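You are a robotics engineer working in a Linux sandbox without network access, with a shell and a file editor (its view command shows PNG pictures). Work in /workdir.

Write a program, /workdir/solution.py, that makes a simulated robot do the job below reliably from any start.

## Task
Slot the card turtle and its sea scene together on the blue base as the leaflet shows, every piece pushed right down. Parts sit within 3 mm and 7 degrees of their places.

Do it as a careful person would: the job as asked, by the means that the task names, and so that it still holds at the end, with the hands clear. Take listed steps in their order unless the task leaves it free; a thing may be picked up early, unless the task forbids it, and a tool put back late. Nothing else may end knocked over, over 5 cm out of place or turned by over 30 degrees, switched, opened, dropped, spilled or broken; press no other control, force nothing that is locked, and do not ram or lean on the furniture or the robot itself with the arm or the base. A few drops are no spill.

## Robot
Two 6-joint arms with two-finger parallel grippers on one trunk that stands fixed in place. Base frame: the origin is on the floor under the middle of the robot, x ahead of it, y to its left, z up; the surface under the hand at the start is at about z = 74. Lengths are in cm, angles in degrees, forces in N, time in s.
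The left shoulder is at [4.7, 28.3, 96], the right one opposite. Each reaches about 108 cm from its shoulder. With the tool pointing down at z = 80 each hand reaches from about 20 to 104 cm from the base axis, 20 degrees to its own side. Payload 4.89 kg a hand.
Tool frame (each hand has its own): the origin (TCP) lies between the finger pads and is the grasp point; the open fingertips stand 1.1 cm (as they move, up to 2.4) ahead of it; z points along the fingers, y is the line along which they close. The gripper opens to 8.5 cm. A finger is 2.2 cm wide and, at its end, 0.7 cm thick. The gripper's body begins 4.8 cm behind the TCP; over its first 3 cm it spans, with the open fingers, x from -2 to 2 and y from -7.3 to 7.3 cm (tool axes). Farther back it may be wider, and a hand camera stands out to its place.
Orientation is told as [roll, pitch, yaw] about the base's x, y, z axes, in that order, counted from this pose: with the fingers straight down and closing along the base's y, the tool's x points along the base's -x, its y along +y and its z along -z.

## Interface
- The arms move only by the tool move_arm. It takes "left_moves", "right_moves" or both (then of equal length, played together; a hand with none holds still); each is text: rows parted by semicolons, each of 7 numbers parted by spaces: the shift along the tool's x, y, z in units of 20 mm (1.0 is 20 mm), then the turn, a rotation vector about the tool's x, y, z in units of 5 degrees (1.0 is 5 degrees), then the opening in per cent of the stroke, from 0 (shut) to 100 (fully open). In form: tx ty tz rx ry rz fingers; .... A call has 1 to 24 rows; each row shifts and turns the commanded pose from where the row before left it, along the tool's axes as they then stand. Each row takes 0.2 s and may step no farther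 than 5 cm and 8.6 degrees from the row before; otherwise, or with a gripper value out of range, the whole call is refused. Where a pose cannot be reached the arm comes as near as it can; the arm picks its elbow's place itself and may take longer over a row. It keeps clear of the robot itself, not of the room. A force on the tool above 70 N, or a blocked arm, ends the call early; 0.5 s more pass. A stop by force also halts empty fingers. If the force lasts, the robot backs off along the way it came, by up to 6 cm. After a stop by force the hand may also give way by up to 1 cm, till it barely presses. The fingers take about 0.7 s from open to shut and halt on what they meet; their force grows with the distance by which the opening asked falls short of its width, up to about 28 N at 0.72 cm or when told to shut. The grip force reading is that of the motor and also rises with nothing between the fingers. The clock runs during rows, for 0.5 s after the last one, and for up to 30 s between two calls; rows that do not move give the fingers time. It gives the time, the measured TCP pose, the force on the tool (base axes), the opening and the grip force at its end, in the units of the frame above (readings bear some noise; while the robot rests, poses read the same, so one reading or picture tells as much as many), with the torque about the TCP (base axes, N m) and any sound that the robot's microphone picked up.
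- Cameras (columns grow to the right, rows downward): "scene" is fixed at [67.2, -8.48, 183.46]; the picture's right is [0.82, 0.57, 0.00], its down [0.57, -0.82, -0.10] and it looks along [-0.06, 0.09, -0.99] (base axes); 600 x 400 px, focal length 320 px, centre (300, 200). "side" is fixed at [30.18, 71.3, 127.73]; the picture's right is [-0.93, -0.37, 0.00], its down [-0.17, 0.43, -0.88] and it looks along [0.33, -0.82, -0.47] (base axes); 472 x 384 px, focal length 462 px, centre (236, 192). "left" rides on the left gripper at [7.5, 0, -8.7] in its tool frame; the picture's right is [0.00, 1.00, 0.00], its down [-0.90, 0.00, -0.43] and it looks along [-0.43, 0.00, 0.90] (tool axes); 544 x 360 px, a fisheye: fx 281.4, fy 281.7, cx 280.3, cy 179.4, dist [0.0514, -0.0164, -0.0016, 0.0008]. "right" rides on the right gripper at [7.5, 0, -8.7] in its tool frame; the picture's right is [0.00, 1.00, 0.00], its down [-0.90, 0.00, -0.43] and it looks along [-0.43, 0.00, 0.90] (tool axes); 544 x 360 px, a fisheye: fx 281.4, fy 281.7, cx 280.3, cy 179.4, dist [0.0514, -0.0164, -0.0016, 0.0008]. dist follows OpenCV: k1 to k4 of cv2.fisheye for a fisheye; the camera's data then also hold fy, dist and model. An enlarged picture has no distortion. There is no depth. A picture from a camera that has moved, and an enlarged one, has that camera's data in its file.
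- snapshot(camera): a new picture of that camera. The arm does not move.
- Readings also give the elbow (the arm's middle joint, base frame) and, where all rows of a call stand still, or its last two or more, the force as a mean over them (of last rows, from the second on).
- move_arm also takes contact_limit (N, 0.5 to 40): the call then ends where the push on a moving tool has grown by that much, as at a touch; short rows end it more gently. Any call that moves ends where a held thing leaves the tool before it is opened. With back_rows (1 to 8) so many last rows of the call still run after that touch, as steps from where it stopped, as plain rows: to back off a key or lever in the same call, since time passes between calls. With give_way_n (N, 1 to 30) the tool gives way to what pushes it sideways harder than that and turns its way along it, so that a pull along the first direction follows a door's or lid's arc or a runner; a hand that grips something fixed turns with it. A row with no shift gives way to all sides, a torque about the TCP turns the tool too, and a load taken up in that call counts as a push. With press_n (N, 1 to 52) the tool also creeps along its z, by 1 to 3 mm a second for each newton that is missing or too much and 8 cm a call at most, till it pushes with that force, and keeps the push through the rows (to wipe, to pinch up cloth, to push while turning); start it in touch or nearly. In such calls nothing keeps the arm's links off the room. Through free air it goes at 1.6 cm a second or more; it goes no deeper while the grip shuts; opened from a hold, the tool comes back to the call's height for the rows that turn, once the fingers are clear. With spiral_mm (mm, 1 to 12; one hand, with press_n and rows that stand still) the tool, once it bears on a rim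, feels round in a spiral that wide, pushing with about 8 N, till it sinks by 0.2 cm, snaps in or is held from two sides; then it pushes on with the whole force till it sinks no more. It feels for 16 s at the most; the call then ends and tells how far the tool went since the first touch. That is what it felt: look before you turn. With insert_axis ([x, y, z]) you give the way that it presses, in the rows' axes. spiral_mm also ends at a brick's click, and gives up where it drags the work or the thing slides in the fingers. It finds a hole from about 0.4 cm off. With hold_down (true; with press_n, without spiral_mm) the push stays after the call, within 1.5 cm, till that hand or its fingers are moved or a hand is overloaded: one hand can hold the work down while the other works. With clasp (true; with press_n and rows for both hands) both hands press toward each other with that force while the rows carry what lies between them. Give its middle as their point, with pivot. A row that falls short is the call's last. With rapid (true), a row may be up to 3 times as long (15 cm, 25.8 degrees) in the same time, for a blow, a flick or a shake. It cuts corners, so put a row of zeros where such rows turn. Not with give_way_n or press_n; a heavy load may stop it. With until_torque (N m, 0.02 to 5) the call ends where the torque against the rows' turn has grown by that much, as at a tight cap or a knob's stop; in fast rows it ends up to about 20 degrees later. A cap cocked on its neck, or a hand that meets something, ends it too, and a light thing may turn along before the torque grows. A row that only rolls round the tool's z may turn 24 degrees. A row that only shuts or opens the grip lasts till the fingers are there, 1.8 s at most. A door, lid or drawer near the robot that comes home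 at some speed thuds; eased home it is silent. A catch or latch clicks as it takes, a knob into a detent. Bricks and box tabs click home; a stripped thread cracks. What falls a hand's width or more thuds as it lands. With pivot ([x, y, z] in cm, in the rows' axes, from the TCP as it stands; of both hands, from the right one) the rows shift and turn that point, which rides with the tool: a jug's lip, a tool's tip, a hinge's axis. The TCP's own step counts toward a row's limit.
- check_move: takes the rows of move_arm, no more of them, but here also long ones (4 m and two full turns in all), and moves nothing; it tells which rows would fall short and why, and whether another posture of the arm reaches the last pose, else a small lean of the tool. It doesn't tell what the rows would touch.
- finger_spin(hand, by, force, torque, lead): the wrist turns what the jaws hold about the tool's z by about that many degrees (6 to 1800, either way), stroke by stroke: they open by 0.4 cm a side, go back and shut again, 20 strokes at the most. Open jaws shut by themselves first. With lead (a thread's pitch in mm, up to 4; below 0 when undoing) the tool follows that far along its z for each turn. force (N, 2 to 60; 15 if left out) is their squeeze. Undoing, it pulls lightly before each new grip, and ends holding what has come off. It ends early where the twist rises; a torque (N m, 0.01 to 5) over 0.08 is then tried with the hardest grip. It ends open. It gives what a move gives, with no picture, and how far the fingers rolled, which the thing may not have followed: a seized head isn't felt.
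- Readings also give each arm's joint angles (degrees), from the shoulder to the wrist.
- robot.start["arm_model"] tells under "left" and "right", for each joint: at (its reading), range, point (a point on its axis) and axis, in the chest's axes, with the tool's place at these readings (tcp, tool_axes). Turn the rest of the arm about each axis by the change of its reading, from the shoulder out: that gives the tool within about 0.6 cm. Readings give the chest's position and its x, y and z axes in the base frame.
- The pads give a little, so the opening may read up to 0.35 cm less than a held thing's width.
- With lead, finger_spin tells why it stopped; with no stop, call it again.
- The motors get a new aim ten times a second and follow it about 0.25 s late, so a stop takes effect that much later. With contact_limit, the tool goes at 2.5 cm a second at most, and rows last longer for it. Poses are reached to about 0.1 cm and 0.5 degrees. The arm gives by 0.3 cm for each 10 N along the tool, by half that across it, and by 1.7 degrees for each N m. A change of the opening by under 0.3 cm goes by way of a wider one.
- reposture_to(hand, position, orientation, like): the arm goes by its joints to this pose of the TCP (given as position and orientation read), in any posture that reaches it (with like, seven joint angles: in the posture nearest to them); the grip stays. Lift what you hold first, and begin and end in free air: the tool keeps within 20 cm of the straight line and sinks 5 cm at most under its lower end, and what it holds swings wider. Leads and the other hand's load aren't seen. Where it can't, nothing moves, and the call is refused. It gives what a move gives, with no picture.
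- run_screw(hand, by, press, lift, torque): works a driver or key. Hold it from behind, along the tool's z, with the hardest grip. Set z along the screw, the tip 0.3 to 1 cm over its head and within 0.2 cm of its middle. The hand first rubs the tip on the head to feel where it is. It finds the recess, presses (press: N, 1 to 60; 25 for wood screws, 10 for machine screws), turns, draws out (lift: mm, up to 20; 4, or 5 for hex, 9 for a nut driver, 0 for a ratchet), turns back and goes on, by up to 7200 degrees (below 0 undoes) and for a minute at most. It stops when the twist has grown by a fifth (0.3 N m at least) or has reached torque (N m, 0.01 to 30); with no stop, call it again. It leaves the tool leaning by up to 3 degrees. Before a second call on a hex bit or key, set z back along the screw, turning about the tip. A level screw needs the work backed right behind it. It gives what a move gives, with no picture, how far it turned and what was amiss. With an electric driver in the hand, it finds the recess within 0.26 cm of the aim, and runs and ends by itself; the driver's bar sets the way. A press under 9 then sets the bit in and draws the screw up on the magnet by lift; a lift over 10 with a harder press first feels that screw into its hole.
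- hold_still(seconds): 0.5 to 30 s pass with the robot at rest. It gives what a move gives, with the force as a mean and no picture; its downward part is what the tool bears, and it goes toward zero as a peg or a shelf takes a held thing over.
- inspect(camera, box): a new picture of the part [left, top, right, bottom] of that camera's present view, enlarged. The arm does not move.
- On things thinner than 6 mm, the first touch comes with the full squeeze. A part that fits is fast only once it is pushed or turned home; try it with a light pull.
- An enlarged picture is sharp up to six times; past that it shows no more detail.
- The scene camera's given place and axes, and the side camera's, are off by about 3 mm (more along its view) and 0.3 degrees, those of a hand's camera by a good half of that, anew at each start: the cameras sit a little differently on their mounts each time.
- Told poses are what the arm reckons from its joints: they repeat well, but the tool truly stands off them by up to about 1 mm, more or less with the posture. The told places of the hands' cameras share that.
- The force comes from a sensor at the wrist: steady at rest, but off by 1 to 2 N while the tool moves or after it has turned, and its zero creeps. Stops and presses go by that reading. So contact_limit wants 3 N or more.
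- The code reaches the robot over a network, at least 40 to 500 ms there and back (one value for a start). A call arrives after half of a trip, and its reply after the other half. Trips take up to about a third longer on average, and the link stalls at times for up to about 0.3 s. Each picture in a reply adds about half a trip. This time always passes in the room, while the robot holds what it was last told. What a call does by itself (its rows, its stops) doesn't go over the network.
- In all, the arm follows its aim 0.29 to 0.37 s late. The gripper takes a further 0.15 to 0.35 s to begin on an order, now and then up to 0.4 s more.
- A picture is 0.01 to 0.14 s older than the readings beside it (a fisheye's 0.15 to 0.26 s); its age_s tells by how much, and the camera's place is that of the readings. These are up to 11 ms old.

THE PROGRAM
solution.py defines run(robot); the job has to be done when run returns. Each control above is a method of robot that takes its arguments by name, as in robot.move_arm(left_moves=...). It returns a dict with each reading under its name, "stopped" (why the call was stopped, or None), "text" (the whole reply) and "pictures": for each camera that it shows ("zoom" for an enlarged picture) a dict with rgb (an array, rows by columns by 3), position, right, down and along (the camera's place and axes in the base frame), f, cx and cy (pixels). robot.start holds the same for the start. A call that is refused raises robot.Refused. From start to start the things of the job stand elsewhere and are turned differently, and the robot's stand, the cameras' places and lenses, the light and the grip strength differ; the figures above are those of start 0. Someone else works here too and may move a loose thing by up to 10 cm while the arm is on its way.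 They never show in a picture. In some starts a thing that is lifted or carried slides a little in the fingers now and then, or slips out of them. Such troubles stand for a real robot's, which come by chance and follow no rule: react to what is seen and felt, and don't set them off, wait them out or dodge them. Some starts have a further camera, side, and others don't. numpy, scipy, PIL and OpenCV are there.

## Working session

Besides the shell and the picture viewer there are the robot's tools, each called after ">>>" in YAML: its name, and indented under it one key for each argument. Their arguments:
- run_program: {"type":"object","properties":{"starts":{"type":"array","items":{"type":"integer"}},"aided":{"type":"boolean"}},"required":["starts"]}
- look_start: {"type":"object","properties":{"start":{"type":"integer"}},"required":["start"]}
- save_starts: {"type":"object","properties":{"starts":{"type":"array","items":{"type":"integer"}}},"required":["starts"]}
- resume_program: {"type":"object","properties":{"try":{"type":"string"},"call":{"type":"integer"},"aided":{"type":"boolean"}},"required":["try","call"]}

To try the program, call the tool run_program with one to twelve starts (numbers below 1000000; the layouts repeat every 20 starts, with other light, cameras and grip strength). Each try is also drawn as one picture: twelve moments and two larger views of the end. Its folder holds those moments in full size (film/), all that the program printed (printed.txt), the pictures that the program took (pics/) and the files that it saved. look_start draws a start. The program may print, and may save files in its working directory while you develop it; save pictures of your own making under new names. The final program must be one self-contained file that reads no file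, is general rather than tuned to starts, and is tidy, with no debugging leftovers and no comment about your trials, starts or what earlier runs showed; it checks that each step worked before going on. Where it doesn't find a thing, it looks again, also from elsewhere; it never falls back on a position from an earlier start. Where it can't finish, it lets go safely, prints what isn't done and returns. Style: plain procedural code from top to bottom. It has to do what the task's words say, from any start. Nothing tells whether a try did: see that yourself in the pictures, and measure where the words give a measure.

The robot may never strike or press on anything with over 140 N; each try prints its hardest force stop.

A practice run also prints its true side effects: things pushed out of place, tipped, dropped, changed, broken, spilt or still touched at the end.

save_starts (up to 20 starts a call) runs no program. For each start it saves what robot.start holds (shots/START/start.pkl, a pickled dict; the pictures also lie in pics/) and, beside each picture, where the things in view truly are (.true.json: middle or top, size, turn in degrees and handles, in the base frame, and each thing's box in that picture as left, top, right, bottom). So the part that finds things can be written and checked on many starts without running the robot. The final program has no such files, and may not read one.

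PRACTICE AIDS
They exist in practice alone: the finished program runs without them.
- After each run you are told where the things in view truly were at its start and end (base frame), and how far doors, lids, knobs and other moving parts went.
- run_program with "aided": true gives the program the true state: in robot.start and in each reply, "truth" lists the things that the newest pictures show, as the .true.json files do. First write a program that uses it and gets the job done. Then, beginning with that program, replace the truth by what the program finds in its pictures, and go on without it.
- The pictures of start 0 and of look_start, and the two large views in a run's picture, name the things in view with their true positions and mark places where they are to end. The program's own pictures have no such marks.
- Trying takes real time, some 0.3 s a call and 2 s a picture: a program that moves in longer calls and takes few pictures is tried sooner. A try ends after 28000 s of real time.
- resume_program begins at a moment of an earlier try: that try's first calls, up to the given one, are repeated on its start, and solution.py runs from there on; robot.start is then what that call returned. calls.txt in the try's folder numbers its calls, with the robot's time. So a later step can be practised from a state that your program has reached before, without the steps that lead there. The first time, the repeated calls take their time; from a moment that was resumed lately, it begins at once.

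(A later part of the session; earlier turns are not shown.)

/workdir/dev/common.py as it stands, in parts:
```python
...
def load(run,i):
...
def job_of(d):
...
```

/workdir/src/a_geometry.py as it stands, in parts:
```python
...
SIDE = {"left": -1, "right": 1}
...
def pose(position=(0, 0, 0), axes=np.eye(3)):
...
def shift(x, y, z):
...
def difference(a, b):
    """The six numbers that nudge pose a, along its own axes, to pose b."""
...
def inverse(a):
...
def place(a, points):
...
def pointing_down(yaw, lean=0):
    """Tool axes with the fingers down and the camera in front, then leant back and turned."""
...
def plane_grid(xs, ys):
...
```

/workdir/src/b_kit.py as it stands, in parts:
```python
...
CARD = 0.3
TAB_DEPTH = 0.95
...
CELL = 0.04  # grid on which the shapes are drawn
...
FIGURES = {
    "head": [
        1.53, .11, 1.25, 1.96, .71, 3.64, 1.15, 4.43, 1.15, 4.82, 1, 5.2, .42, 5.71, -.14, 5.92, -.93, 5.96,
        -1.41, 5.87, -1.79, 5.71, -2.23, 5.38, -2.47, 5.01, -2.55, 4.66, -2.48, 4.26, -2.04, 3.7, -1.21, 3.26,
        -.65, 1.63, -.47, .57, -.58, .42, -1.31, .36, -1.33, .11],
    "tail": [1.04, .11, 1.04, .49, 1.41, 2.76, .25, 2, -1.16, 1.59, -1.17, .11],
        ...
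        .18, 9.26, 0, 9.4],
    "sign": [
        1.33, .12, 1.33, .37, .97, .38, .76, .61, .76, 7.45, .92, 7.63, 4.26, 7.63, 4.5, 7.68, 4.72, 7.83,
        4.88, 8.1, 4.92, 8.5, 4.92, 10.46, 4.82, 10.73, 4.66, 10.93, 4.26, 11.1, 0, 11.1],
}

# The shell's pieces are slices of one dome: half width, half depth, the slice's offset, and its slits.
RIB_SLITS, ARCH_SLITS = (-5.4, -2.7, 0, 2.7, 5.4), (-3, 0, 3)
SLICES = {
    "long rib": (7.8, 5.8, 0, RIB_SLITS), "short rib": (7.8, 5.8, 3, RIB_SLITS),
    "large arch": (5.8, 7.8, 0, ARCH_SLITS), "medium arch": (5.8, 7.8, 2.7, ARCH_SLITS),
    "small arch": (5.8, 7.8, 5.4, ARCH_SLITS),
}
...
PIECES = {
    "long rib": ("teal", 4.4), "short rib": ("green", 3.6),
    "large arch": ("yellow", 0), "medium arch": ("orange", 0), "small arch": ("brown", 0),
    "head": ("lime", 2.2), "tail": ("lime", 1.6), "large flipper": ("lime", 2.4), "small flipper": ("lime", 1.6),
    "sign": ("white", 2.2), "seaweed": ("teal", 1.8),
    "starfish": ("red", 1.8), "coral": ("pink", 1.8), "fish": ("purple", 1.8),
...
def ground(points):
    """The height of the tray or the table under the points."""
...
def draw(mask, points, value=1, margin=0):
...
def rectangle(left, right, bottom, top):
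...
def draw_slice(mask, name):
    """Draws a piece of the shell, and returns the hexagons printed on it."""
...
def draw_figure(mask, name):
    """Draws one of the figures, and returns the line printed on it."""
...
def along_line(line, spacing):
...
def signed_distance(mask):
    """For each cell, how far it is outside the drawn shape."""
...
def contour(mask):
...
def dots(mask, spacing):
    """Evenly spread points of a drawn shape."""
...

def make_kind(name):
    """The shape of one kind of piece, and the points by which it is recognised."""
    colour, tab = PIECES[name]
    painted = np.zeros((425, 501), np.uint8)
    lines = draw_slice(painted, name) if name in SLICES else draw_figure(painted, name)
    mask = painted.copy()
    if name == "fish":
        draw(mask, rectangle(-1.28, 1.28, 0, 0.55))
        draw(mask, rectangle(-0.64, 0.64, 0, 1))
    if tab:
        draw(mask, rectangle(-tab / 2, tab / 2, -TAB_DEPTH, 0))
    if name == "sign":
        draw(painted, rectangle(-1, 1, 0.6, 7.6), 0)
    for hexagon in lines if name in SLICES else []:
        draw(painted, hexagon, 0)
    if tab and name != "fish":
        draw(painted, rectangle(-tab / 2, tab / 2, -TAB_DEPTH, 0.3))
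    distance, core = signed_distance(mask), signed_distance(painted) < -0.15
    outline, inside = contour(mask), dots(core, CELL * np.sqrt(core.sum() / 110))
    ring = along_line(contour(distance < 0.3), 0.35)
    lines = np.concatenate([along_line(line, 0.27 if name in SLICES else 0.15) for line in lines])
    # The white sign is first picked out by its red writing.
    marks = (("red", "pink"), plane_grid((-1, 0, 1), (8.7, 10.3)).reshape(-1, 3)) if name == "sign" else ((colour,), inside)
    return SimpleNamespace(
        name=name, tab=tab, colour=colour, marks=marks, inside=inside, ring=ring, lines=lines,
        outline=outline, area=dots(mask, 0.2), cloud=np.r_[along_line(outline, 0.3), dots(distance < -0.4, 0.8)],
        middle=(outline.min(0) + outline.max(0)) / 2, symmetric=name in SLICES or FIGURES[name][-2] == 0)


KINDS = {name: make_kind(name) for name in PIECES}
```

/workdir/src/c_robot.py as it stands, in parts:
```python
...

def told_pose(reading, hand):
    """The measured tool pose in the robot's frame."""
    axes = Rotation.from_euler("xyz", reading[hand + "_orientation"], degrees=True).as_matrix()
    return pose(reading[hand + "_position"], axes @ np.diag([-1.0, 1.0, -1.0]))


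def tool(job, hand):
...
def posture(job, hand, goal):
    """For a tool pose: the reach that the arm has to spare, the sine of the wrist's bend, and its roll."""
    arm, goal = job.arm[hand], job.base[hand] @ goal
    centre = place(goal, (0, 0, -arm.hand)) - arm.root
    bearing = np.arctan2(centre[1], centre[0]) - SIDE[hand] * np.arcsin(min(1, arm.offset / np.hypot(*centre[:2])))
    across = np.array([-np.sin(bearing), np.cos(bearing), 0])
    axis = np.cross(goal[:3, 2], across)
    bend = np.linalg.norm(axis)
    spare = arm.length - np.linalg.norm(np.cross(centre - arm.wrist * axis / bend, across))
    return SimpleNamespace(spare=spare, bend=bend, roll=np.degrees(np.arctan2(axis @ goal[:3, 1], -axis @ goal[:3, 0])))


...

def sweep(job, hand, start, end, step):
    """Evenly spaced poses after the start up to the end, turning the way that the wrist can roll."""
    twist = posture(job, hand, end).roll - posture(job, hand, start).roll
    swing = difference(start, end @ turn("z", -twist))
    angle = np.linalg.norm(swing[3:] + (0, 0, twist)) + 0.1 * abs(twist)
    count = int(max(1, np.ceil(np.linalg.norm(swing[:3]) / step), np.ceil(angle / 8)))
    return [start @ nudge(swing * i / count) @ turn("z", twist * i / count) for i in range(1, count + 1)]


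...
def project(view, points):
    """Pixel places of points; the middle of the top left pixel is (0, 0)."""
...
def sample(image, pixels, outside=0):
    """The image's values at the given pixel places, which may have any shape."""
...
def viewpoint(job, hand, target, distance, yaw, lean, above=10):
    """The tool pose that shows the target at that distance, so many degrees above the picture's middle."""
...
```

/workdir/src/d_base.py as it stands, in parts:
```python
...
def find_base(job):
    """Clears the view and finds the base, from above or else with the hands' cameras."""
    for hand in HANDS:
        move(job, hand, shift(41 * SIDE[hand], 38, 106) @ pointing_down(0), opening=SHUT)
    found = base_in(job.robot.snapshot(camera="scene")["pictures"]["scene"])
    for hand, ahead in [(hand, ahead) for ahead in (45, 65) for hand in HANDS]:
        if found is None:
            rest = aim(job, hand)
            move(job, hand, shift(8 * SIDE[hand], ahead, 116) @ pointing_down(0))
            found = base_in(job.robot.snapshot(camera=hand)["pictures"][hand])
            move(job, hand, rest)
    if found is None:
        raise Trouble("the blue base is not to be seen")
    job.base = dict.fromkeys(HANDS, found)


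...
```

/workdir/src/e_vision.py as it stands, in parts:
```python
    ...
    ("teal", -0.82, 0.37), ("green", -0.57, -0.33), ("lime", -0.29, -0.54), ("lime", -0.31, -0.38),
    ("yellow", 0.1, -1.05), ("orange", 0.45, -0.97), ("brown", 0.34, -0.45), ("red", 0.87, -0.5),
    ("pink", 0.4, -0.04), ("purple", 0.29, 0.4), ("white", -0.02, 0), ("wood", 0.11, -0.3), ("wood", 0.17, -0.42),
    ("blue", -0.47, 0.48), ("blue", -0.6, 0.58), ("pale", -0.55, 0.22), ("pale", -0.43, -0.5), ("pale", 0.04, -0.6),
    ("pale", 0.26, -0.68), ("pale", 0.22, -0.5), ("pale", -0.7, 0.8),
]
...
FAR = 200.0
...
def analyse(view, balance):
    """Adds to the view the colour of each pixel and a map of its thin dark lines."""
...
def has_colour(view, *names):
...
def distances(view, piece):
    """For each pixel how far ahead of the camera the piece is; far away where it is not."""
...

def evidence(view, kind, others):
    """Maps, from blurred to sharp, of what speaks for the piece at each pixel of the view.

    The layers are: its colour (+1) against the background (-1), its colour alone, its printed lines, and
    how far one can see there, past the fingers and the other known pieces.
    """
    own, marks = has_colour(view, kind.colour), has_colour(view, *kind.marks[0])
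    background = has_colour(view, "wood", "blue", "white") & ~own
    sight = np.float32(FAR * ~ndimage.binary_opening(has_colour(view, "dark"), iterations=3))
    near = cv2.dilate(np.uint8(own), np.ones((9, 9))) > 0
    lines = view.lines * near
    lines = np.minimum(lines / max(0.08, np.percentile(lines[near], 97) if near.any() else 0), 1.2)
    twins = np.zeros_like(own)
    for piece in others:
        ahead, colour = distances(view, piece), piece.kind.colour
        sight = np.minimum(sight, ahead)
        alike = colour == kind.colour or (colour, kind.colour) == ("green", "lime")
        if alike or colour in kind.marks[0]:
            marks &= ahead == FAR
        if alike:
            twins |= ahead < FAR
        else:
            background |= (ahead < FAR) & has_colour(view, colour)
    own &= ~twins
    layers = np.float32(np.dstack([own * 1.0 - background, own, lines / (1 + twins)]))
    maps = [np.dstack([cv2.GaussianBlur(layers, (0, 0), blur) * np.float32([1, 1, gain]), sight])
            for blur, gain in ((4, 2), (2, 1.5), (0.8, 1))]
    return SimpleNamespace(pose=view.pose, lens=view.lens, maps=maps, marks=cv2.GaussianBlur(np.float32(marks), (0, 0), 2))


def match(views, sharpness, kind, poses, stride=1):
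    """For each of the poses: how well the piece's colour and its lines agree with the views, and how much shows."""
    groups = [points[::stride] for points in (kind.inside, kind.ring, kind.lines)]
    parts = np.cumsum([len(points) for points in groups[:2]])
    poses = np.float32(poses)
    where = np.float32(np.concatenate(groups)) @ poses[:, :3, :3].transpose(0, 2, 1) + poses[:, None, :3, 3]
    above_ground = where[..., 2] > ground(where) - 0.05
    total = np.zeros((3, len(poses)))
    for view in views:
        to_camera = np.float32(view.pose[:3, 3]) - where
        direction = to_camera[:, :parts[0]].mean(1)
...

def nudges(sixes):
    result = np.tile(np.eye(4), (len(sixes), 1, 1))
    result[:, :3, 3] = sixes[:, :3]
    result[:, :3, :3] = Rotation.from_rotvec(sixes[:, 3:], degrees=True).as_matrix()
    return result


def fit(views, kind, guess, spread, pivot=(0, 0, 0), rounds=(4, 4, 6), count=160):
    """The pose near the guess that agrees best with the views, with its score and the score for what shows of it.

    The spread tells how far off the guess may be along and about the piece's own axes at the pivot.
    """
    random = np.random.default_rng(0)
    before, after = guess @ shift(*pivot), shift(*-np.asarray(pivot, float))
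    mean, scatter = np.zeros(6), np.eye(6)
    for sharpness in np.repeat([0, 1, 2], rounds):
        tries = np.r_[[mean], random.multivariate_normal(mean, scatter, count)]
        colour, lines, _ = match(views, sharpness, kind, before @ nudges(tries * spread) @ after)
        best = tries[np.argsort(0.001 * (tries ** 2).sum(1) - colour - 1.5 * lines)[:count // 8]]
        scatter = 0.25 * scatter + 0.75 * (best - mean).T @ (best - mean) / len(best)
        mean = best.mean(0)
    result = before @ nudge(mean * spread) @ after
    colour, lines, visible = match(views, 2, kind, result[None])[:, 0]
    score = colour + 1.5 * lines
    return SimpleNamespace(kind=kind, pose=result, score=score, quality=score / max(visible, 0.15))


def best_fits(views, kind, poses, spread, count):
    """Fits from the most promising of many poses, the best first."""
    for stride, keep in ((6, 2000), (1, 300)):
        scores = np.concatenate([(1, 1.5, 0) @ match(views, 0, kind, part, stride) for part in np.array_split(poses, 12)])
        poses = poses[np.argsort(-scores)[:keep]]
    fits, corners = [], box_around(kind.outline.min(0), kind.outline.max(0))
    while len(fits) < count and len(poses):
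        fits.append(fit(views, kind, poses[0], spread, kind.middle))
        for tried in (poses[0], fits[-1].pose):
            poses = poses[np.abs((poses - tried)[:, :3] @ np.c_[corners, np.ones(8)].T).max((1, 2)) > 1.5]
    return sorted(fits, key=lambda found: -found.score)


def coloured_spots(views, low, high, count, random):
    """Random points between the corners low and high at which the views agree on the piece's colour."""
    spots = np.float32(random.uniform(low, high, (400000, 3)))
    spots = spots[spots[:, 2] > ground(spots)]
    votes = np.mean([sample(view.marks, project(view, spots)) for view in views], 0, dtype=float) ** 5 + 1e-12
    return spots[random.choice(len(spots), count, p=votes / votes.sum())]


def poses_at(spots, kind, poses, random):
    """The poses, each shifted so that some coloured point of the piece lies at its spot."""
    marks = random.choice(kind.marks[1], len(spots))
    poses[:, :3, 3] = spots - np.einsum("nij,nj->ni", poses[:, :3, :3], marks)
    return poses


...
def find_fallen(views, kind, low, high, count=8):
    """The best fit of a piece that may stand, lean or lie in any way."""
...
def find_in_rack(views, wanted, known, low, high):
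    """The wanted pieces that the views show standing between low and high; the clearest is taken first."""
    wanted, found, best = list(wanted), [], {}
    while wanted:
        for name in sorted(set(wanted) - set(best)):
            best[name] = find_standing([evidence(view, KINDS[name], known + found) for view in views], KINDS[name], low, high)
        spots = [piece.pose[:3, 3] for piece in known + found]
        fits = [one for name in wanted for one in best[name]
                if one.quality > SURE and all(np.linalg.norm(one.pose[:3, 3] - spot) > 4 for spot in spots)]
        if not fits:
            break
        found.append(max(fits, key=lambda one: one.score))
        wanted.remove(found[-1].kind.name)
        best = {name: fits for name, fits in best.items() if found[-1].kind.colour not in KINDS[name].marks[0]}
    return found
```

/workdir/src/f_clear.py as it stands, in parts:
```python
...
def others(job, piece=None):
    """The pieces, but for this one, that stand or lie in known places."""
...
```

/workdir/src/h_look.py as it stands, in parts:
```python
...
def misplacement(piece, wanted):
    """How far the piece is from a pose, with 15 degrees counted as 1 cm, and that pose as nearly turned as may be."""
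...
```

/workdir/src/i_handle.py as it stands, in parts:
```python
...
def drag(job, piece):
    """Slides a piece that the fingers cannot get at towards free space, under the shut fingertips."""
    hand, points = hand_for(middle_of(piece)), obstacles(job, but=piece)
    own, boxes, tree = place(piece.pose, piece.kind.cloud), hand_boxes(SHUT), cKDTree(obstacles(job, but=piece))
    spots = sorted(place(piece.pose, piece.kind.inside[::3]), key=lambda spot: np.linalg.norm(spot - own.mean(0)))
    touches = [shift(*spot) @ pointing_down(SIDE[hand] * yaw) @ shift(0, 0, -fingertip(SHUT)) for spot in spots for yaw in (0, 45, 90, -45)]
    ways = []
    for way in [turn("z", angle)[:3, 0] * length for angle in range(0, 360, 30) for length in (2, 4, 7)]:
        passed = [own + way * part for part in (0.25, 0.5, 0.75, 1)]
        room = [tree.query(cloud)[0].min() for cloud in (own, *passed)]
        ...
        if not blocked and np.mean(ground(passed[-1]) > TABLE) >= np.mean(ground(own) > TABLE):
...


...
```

View /workdir/pics/a.png

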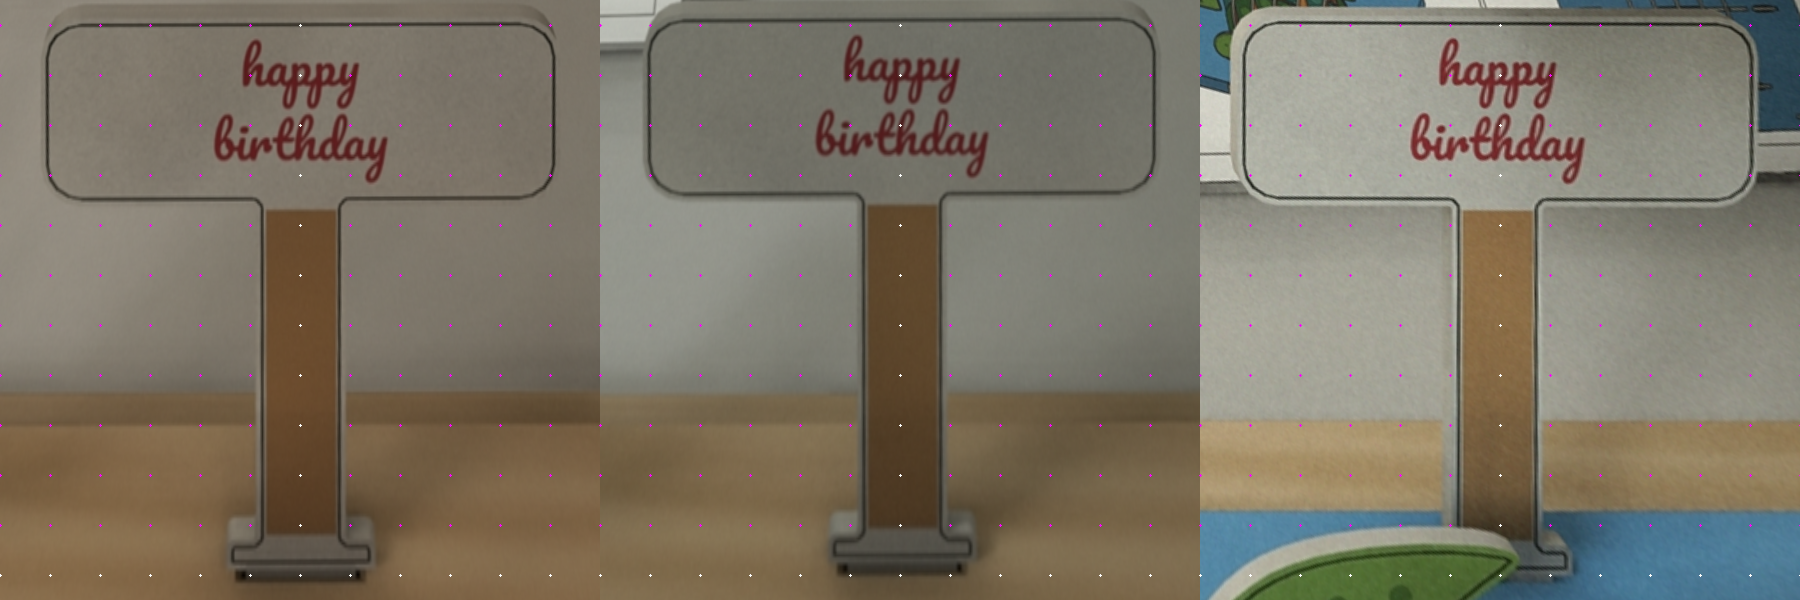

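```bash
cd /workdir && python - <<'EOF'
def sub(f,*pairs):
    s=open('src/'+f).read()
    for a,b in pairs:
        if isinstance(a,tuple):
            i=s.index(a[0]); j=s.index(a[1],i) if a[1] else len(s); s=s[:i]+b+s[j:]
        else:
            assert a in s,(f,a); s=s.replace(a,b)
    open('src/'+f,'w').write(s)
open('dev/sub.py','w').write('''def sub(f,*pairs):
    f=f if '/' in f else '/workdir/src/'+f
    s=open(f).read()
    for a,b in pairs:
        if isinstance(a,tuple):
            i=s.index(a[0]); j=s.index(a[1],i) if a[1] else len(s); s=s[:i]+b+s[j:]
        else:
            assert a in s,(f,a); s=s.replace(a,b)
    open(f,'w').write(s)
''')
sub('b_kit.py',
(('    "sign": [\n','}\n\n# The shell'),'''    "sign": [
        1.36, .12, 1.36, .44, .98, .46, .78, .66, .78, 7.36, .94, 7.52, 4.4, 7.52, 4.68, 7.58, 4.9, 7.73,
        5.04, 7.96, 5.08, 8.22, 5.08, 10.38, 5.04, 10.64, 4.9, 10.87, 4.68, 11.02, 4.4, 11.08, 0, 11.08],
'''),
(('def make_kind(','KINDS = '),'''def sign_paints():
    """The sign is as white as the table, so it is known by its red writing and its wood-coloured post."""
    words = [plane_grid(np.linspace(-half, half, 15), (y - 0.12, y + 0.12)).reshape(-1, 3) for half, y in ((1.5, 8.55), (1, 10))]
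    around = along_line(np.array([(-2.2, 7.7), (2.2, 7.7), (2.2, 9), (1.5, 11), (-1.5, 11), (-2.2, 9), (-2.2, 7.7)]), 0.35)
    post, margins = (plane_grid(xs, np.arange(1, 7.1, 0.4)).reshape(-1, 3) for xs in ((-0.45, 0, 0.45), (-0.84, 0.84)))
    return [SimpleNamespace(colours=("red", "pink"), inside=np.concatenate(words), ring=around, gaps=0.7),
            SimpleNamespace(colours=("wood", "brown", "orange"), inside=post, ring=margins, gaps=0)]


def make_kind(name):
    """The shape of one kind of piece, and the points by which it is recognised."""
    colour, tab = PIECES[name]
    painted = np.zeros((425, 501), np.uint8)
    lines = draw_slice(painted, name) if name in SLICES else draw_figure(painted, name)
    mask = painted.copy()
    if name == "fish":
        draw(mask, rectangle(-1.28, 1.28, 0, 0.55))
        draw(mask, rectangle(-0.64, 0.64, 0, 1))
    if tab:
        draw(mask, rectangle(-tab / 2, tab / 2, -TAB_DEPTH, 0))
    for hexagon in lines if name in SLICES else []:
        draw(painted, hexagon, 0)
    if tab and name != "fish":
        draw(painted, rectangle(-tab / 2, tab / 2, -TAB_DEPTH, 0.3))
    distance, core, outline = signed_distance(mask), signed_distance(painted) < -0.15, contour(mask)
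    paint = SimpleNamespace(colours=(colour,), inside=dots(core, CELL * np.sqrt(core.sum() / 110)),
                            ring=along_line(contour(distance < 0.3), 0.35), gaps=0)
    return SimpleNamespace(
        name=name, tab=tab, colour=colour, paints=sign_paints() if name == "sign" else [paint],
        lines=np.concatenate([along_line(line, 0.27 if name in SLICES else 0.15) for line in lines]),
        outline=outline, area=dots(mask, 0.2), cloud=np.r_[along_line(outline, 0.3), dots(distance < -0.4, 0.8)],
        middle=(outline.min(0) + outline.max(0)) / 2, symmetric=name in SLICES or FIGURES[name][-2] == 0)


'''))
sub('e_vision.py',
('("pale", 0.26, -0.68), ',''),
('("orange", 0.45, -0.97), ','("orange", 0.45, -0.97), ("orange", 0.28, -0.7), '),
(('def evidence(','def nudges('),'''def evidence(view, kind, others):
    """Maps, from blurred to sharp, of what speaks for the piece at each pixel of the view.

    The layers are: how far one can see there, past the fingers and the other known pieces; its printed
    lines; and each of its paints (+1) against the background (-1).
    """
    sight = np.float32(FAR * ~ndimage.binary_opening(has_colour(view, "dark"), iterations=3))
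    near = cv2.dilate(np.uint8(has_colour(view, kind.colour)), np.ones((9, 9))) > 0
    lines = near * np.minimum(view.lines / max(0.08, np.percentile(view.lines[near], 97) if near.any() else 0), 1.2)
    background, twins = has_colour(view, "wood", "blue", "white"), np.zeros_like(near)
    for piece in others:
        ahead = distances(view, piece)
        sight = np.minimum(sight, ahead)
        if set(piece.kind.paints[0].colours) & set(kind.paints[0].colours):
            twins |= ahead < FAR
        else:
            background |= (ahead < FAR) & has_colour(view, piece.kind.colour)
    layers = [lines / (1 + twins)]
    for paint in kind.paints:
        brush = np.ones((1 + 2 * int(paint.gaps * view.lens["f"] / 60),) * 2)
        own = cv2.morphologyEx(np.uint8(has_colour(view, *paint.colours)), cv2.MORPH_CLOSE, brush) > 0
        layers.append(np.where(own, ~twins, -1.0 * background))
    maps = [np.dstack([sight, cv2.GaussianBlur(np.float32(np.dstack([layers[0] * gain, *layers[1:]])), (0, 0), blur)])
            for blur, gain in ((4, 2), (2, 1.5), (0.8, 1))]
    return SimpleNamespace(pose=view.pose, lens=view.lens, maps=maps)


def match(views, sharpness, kind, poses, stride=1):
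    """For each of the poses: a score for how well the piece agrees with the views, and how much of it shows."""
    groups = [kind.lines, *(paint.inside for paint in kind.paints), *(paint.ring for paint in kind.paints)]
    groups, poses = [points[::stride] for points in groups], np.float32(poses)
    where = np.float32(np.concatenate(groups)) @ poses[:, :3, :3].transpose(0, 2, 1) + poses[:, None, :3, 3]
    sunk = ground(where) - where[..., 2]
    score, visible = np.zeros((2, len(poses)))
    for view in views:
        to_camera = np.float32(view.pose[:3, 3]) - where
        direction = to_camera.mean(1)
        facing = (direction * poses[:, :3, 2]).sum(1) / np.linalg.norm(direction, axis=1)
        face = np.float32(np.sign(facing) * CARD / 2)[:, None, None] * poses[:, None, :3, 2]
        values = sample(view.maps[sharpness], project(view, where + face))
        shown = (sunk < 0.05) & (values[..., 0] > -to_camera @ np.float32(view.pose[:3, 2]) - 0.4)
        lines, *parts = np.split(values * shown[..., None], np.cumsum([len(points) for points in groups[:-1]]), 1)
        count = len(kind.paints)
        colour = sum(parts[i][..., 2 + i].mean(1) - parts[count + i][..., 2 + i].clip(0).mean(1) for i in range(count))
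        score += np.abs(facing) * (colour / count + 1.5 * lines[..., 1].mean(1))
        visible += np.abs(facing) * shown.mean(1)
    # Only what stands in a slot reaches into the tray.
    too_deep = (sunk.max(1) - 0.6 - poses[:, 2, 1].clip(0) ** 4).clip(0)
    return score / len(views) - 0.2 * too_deep, visible / len(views)


'''),
('''        colour, lines, _ = match(views, sharpness, kind, before @ nudges(tries * spread) @ after)
        best = tries[np.argsort(0.001 * (tries ** 2).sum(1) - colour - 1.5 * lines)[:count // 8]]''','''        scores = match(views, sharpness, kind, before @ nudges(tries * spread) @ after)[0]
        best = tries[np.argsort(0.001 * (tries ** 2).sum(1) - scores)[:count // 8]]'''),
('''    colour, lines, visible = match(views, 2, kind, result[None])[:, 0]
    score = colour + 1.5 * lines
''','''    (score,), (visible,) = match(views, 2, kind, result[None])
'''),
('(1, 1.5, 0) @ match(views, 0, kind, part, stride)','match(views, 0, kind, part, stride)[0]'),
('sample(view.marks, project(view, spots))','sample(view.maps[1], project(view, spots))[:, 2].clip(0)'),
('random.choice(kind.marks[1], len(spots))','random.choice(kind.paints[0].inside, len(spots))'),
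('found[-1].kind.colour not in KINDS[name].marks[0]','found[-1].kind.colour not in KINDS[name].paints[0].colours'))
sub('c_robot.py',
('''    """For a tool pose: the reach that the arm has to spare, the sine of the wrist's bend, and its roll."""''',
'''    """For a tool pose: the arm's reach to spare, the sine of the wrist's bend, its roll, and how far the arm stands out."""'''),
(('    spare = arm.length','def sweep('),'''    forearm_end = centre - arm.wrist * axis / bend
    forearm_end -= across * (forearm_end @ across)
    joints = place(inverse(job.base[hand]), arm.root + np.array([centre, forearm_end]))
    return SimpleNamespace(spare=arm.length - np.linalg.norm(forearm_end), bend=bend, out=np.abs(joints[:, 0]).max(),
                           roll=np.degrees(np.arctan2(axis @ goal[:3, 1], -axis @ goal[:3, 0])))


def in_reach(job, hand, *goals):
    postures = (posture(job, hand, goal) for goal in goals)
    return all(0.3 < arm.spare < 60 and arm.bend > 0.4 and abs(arm.roll) < 165 and arm.out < ELBOW_ROOM for arm in postures)


'''),
('def told_pose(','''ELBOW_ROOM = 56.0  # how far a joint may stand out to either side of the base; beyond that is the wall


def told_pose('''))
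sub('d_base.py',('shift(41 * SIDE[hand], 38, 106)','shift(38 * SIDE[hand], 38, 106)'))
sub('i_handle.py',('piece.kind.inside[::3]','piece.kind.area[::7]'))
EOF
cat > dev/e6.py <<'EOF'
exec(open('/workdir/dev/common.py').read())
def ev(run,i,k=None):
    d=load(run,i); job,p=job_of(d); v=d['view']; analyse(v,d['balance']); p=p if k is None else job.pieces[k]; return evidence(v,p.kind,others(job,p)),p,job
for s in (5,10,12,13,16,19):
    run=f'014_start{s}'; e,p,job=ev(run,67); f=fit([e],p.kind,p.pose,(0.3,0,0.3,1,0.7,0)); print(s,'rack q %.2f'%f.quality,difference(p.pose,f.pose))
    if s in (13,19): continue
    e,p,job=ev(run,68); T=tool(job,p.hand)@inverse(p.grip.pose); f=fit([e],p.kind,T,(0.4,0.8,0,0,0,6),place(p.grip.pose,(0,0,1.4))); print(s,'  hand q %.2f'%f.quality,difference(T,f.pose))
    if s==12: continue
    e,p,job=ev(run,69); f=fit([e],p.kind,p.place,(0.2,0.3,0,2,0,2)); print(s,'  set q %.2f'%f.quality,difference(p.place,f.pose))
for run,ii in (('014_start5',(70,71,72)),('014_start10',(70,71))):
    E=[ev(run,i) for i in ii]; p=E[0][1]; E=[e[0] for e in E]; t=time.time()
    f=find_fallen(E,p.kind,(-16,-6,-2),(16,26,11)); print('q %.2f s %.2f'%(f.quality,f.score),difference(p.place,f.pose),misplacement(f,p.place)[0],time.time()-t)
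    f=fit(E,p.kind,p.place,(0.2,0.3,0.1,2,1,2)); print('  q %.2f s %.2f'%(f.quality,f.score),difference(p.place,f.pose))
for run,ii in (('014_start19',(68,69,70)),('014_start19',(71,72,73,74))):
    E=[ev(run,i) for i in ii]; p=E[0][1]; E=[e[0] for e in E]; t=time.time()
    f=find_fallen(E,p.kind,(-16,-6,-2),(16,26,11)); print('absent q %.2f s %.2f'%(f.quality,f.score),f.pose[:3,3])
for s in (5,9,13,16):
  for i in (25,32,35,38,41,62,65):
    try: d=load(f'014_start{s}',i)
    except: continue
    e,p,job=ev(f'014_start{s}',i)
    if p.hand: T=tool(job,p.hand)@inverse(p.grip.pose); f=fit([e],p.kind,T,(0.4,0.8,0,0,0,6),place(p.grip.pose,(0,0,1.4)))
    elif d['tag']=='build': T=p.place; f=fit([e],p.kind,T,(0.2,0.3,0,2,0,2))
    else: continue
    print(s,i,p.kind.name,bool(p.hand),'q %.2f s %.2f'%(f.quality,f.score),difference(T,f.pose))
job=job_of(load('014_start19',70))[0]
for h,T in (('left',viewpoint(job,'left',(-26,-21,1),38,0,22,12)),('left',viewpoint(job,'left',(-29,-10,2),34,0,20,10)),('left',viewpoint(job,'left',(-29,-11.6,2),28,0,22,12)),('right',viewpoint(job,'right',(29,-11.6,2),28,0,22,12)),('left',viewpoint(job,'left',(-10.8,-10,5),34,-35,20,-14)),('right',viewpoint(job,'right',(-10.8,-10,5),34,35,20,-14)),('left',shift(-37,-14,25)@pointing_down(0))): print(T[:3,3],posture(job,h,T))
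EOF
python dev/e6.py; python dev/t_survey.py 5 10
```

```text
5 rack q 1.95 [ 0.01 -0.   -0.21 -1.94  0.15  0.  ]
5   hand q 1.98 [-0.07  0.03 -0.   -0.    0.    0.22]
5   set q 2.29 [ 0.02 -0.06  0.   -0.34  0.    0.04]
10 rack q 2.01 [ 0.01  0.   -0.21 -2.52  0.17  0.  ]
10   hand q 1.96 [-0.03 -0.01 -0.    0.   -0.    0.07]
10   set q 2.23 [-0.04 -0.    0.   -0.1   0.   -0.11]
12 rack q 1.98 [ 0.06  0.   -0.2  -2.36  0.12  0.  ]
12   hand q 1.45 [-0.01 -0.01 -0.    0.   -0.   -0.04]
13 rack q 2.04 [ 0.05  0.   -0.1  -2.24  0.11 -0.  ]
16 rack q 1.98 [ 0.03  0.   -0.27 -2.13  0.33 -0.  ]
16   hand q 1.76 [-0.02 -0.06  0.    0.    0.    0.06]
16   set q 2.24 [-0.07 -0.05  0.   -0.23  0.   -0.25]
19 rack q 1.92 [ 0.03  0.   -0.11 -2.17  0.17 -0.  ]
q 0.93 s 0.28 [   0.06   -0.11   -0.07    0.05 -179.68    0.37] 0.15556934345546838 4.231710910797119
  q 0.94 s 0.28 [ 0.07 -0.11 -0.07 -0.23  0.19  0.11]
q 1.17 s 0.45 [ 0.03 -0.1  -0.17 -0.2   0.06 -0.16] 0.21573849237270243 2.8968710899353027
  q 1.17 s 0.45 [ 0.03 -0.09 -0.16 -0.22  0.   -0.15]
absent q 0.87 s 0.13 [-1.32 24.37 14.15]
absent q 0.25 s 0.10 [-1.76 36.58  1.8 ]
5 25 short rib True q 1.08 s 0.68 [-0.02 -0.42  0.    0.   -0.    0.55]
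5 32 medium arch False q 2.15 s 1.27 [ 0.07 -0.03  0.    0.39  0.   -0.14]
5 35 medium arch False q 1.83 s 1.07 [ 0.09 -0.08  0.   -0.38  0.    0.06]
5 38 small arch False q 1.94 s 1.15 [-0.1  -0.09  0.    0.64  0.   -0.18]
5 41 small arch False q 2.04 s 1.17 [ 0.11 -0.09  0.   -0.7   0.    0.07]
5 62 large flipper True q 1.66 s 0.75 [ 0.01 -0.04 -0.    0.    0.    0.63]
5 65 small flipper True q 1.73 s 0.67 [-0.08 -0.03 -0.    0.   -0.   -0.06]
9 25 short rib True q 0.85 s 0.53 [ 0.14 -0.13  0.    0.    0.    0.49]
13 25 short rib True q 0.25 s 0.16 [ -0.29  -1.27  -0.     0.     0.   -19.27]
13 32 medium arch False q 1.96 s 1.13 [-0.04 -0.16  0.    0.54  0.   -0.12]
13 35 medium arch False q 1.85 s 1.06 [ 0.07 -0.16  0.   -0.27  0.    0.15]
13 38 small arch False q 1.79 s 1.06 [ 0.08 -0.15  0.    1.46  0.   -0.26]
13 41 small arch False q 1.95 s 1.14 [-0.   -0.14  0.   -0.72  0.    0.02]
13 62 large flipper True q 1.65 s 0.72 [-0.    0.03  0.    0.    0.    0.71]
13 65 small flipper True q 1.78 s 0.62 [-0.03 -0.02 -0.    0.   -0.   -0.63]
16 25 short rib True q 1.03 s 0.65 [-0.09  0.04  0.   -0.    0.   -0.01]
16 32 medium arch False q 2.14 s 1.23 [ 0.   -0.18  0.    0.72  0.   -0.27]
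16 35 medium arch False q 1.76 s 1.02 [ 0.05 -0.1   0.   -0.47  0.    0.01]
16 38 small arch False q 1.93 s 1.11 [ 0.01 -0.17  0.   -0.19  0.   -0.01]
16 41 small arch False q 2.01 s 1.16 [ 0.11 -0.11  0.   -1.    0.    0.09]
16 62 large flipper True q 1.78 s 0.78 [ 0.12  0.11 -0.   -0.    0.    0.19]
16 65 small flipper True q 1.60 s 0.46 [ 0.03  0.09  0.   -0.   -0.   -1.3 ]
[-26.   -32.87  26.58] namespace(spare=np.float64(53.79825244576561), bend=np.float64(0.9780150348938197), out=np.float64(29.76602947694448), roll=np.float64(31.892382779093897))
[-29.   -19.73  23.97] namespace(spare=np.float64(56.88518200223752), bend=np.float64(0.9909739995311915), out=np.float64(37.61295114603144), roll=np.float64(21.83724682435777))
[-29.   -17.64  19.45] namespace(spare=np.float64(61.198229867435316), bend=np.float64(0.9906126808112828), out=np.float64(38.061775735547464), roll=np.float64(19.98531260025943))
[ 28.95 -17.77  19.49] namespace(spare=np.float64(56.926437298801034), bend=np.float64(0.9945292456942221), out=np.float64(44.42022528173555), roll=np.float64(15.075047320728647))
[-21.84 -25.78  16.53] namespace(spare=np.float64(63.9564966981235), bend=np.float64(0.959089965109407), out=np.float64(35.624460220229196), roll=np.float64(54.217095843155676))
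[  0.26 -25.91  16.58] namespace(spare=np.float64(42.99054071997786), bend=np.float64(0.9936752527416927), out=np.float64(20.517683789509544), roll=np.float64(18.137176920219524))
[-37. -14.  25.] namespace(spare=np.float64(45.231961429651705), bend=np.float64(0.9999999903964522), out=np.float64(44.54627027680063), roll=np.float64(26.46785431261016))
5 left 25s head 1.10/1.79, weed 0.85/1.31, star 0.84/1.65, lflip 0.66/1.97, short 0.61/1.25, large 0.59/1.31, long 0.50/0.98, sflip 0.49/1.97, medium 0.41/1.42, small 0.21/1.06
5 right 11s fish 0.98/1.82, lflip 0.98/1.91, weed 0.83/1.33, coral 0.67/1.17, sflip 0.61/1.92, tail 0.49/2.02, sign 0.46/1.10, short 0.44/0.93, medium 0.39/1.37, small 0.23/1.19
missing []
10 left 22s head 1.10/1.81, weed 0.91/1.39, star 0.86/1.70, lflip 0.68/2.01, short 0.62/1.27, large 0.60/1.34, long 0.56/1.11, sflip 0.48/1.91, medium 0.42/1.43, small 0.24/1.19
10 right 8s fish 1.00/1.82, lflip 0.98/1.94, weed 0.79/1.38, coral 0.69/1.16, sflip 0.62/1.93, short 0.54/1.11, sign 0.52/1.13, tail 0.52/2.07, medium 0.42/1.39, small 0.23/1.13
missing []
```

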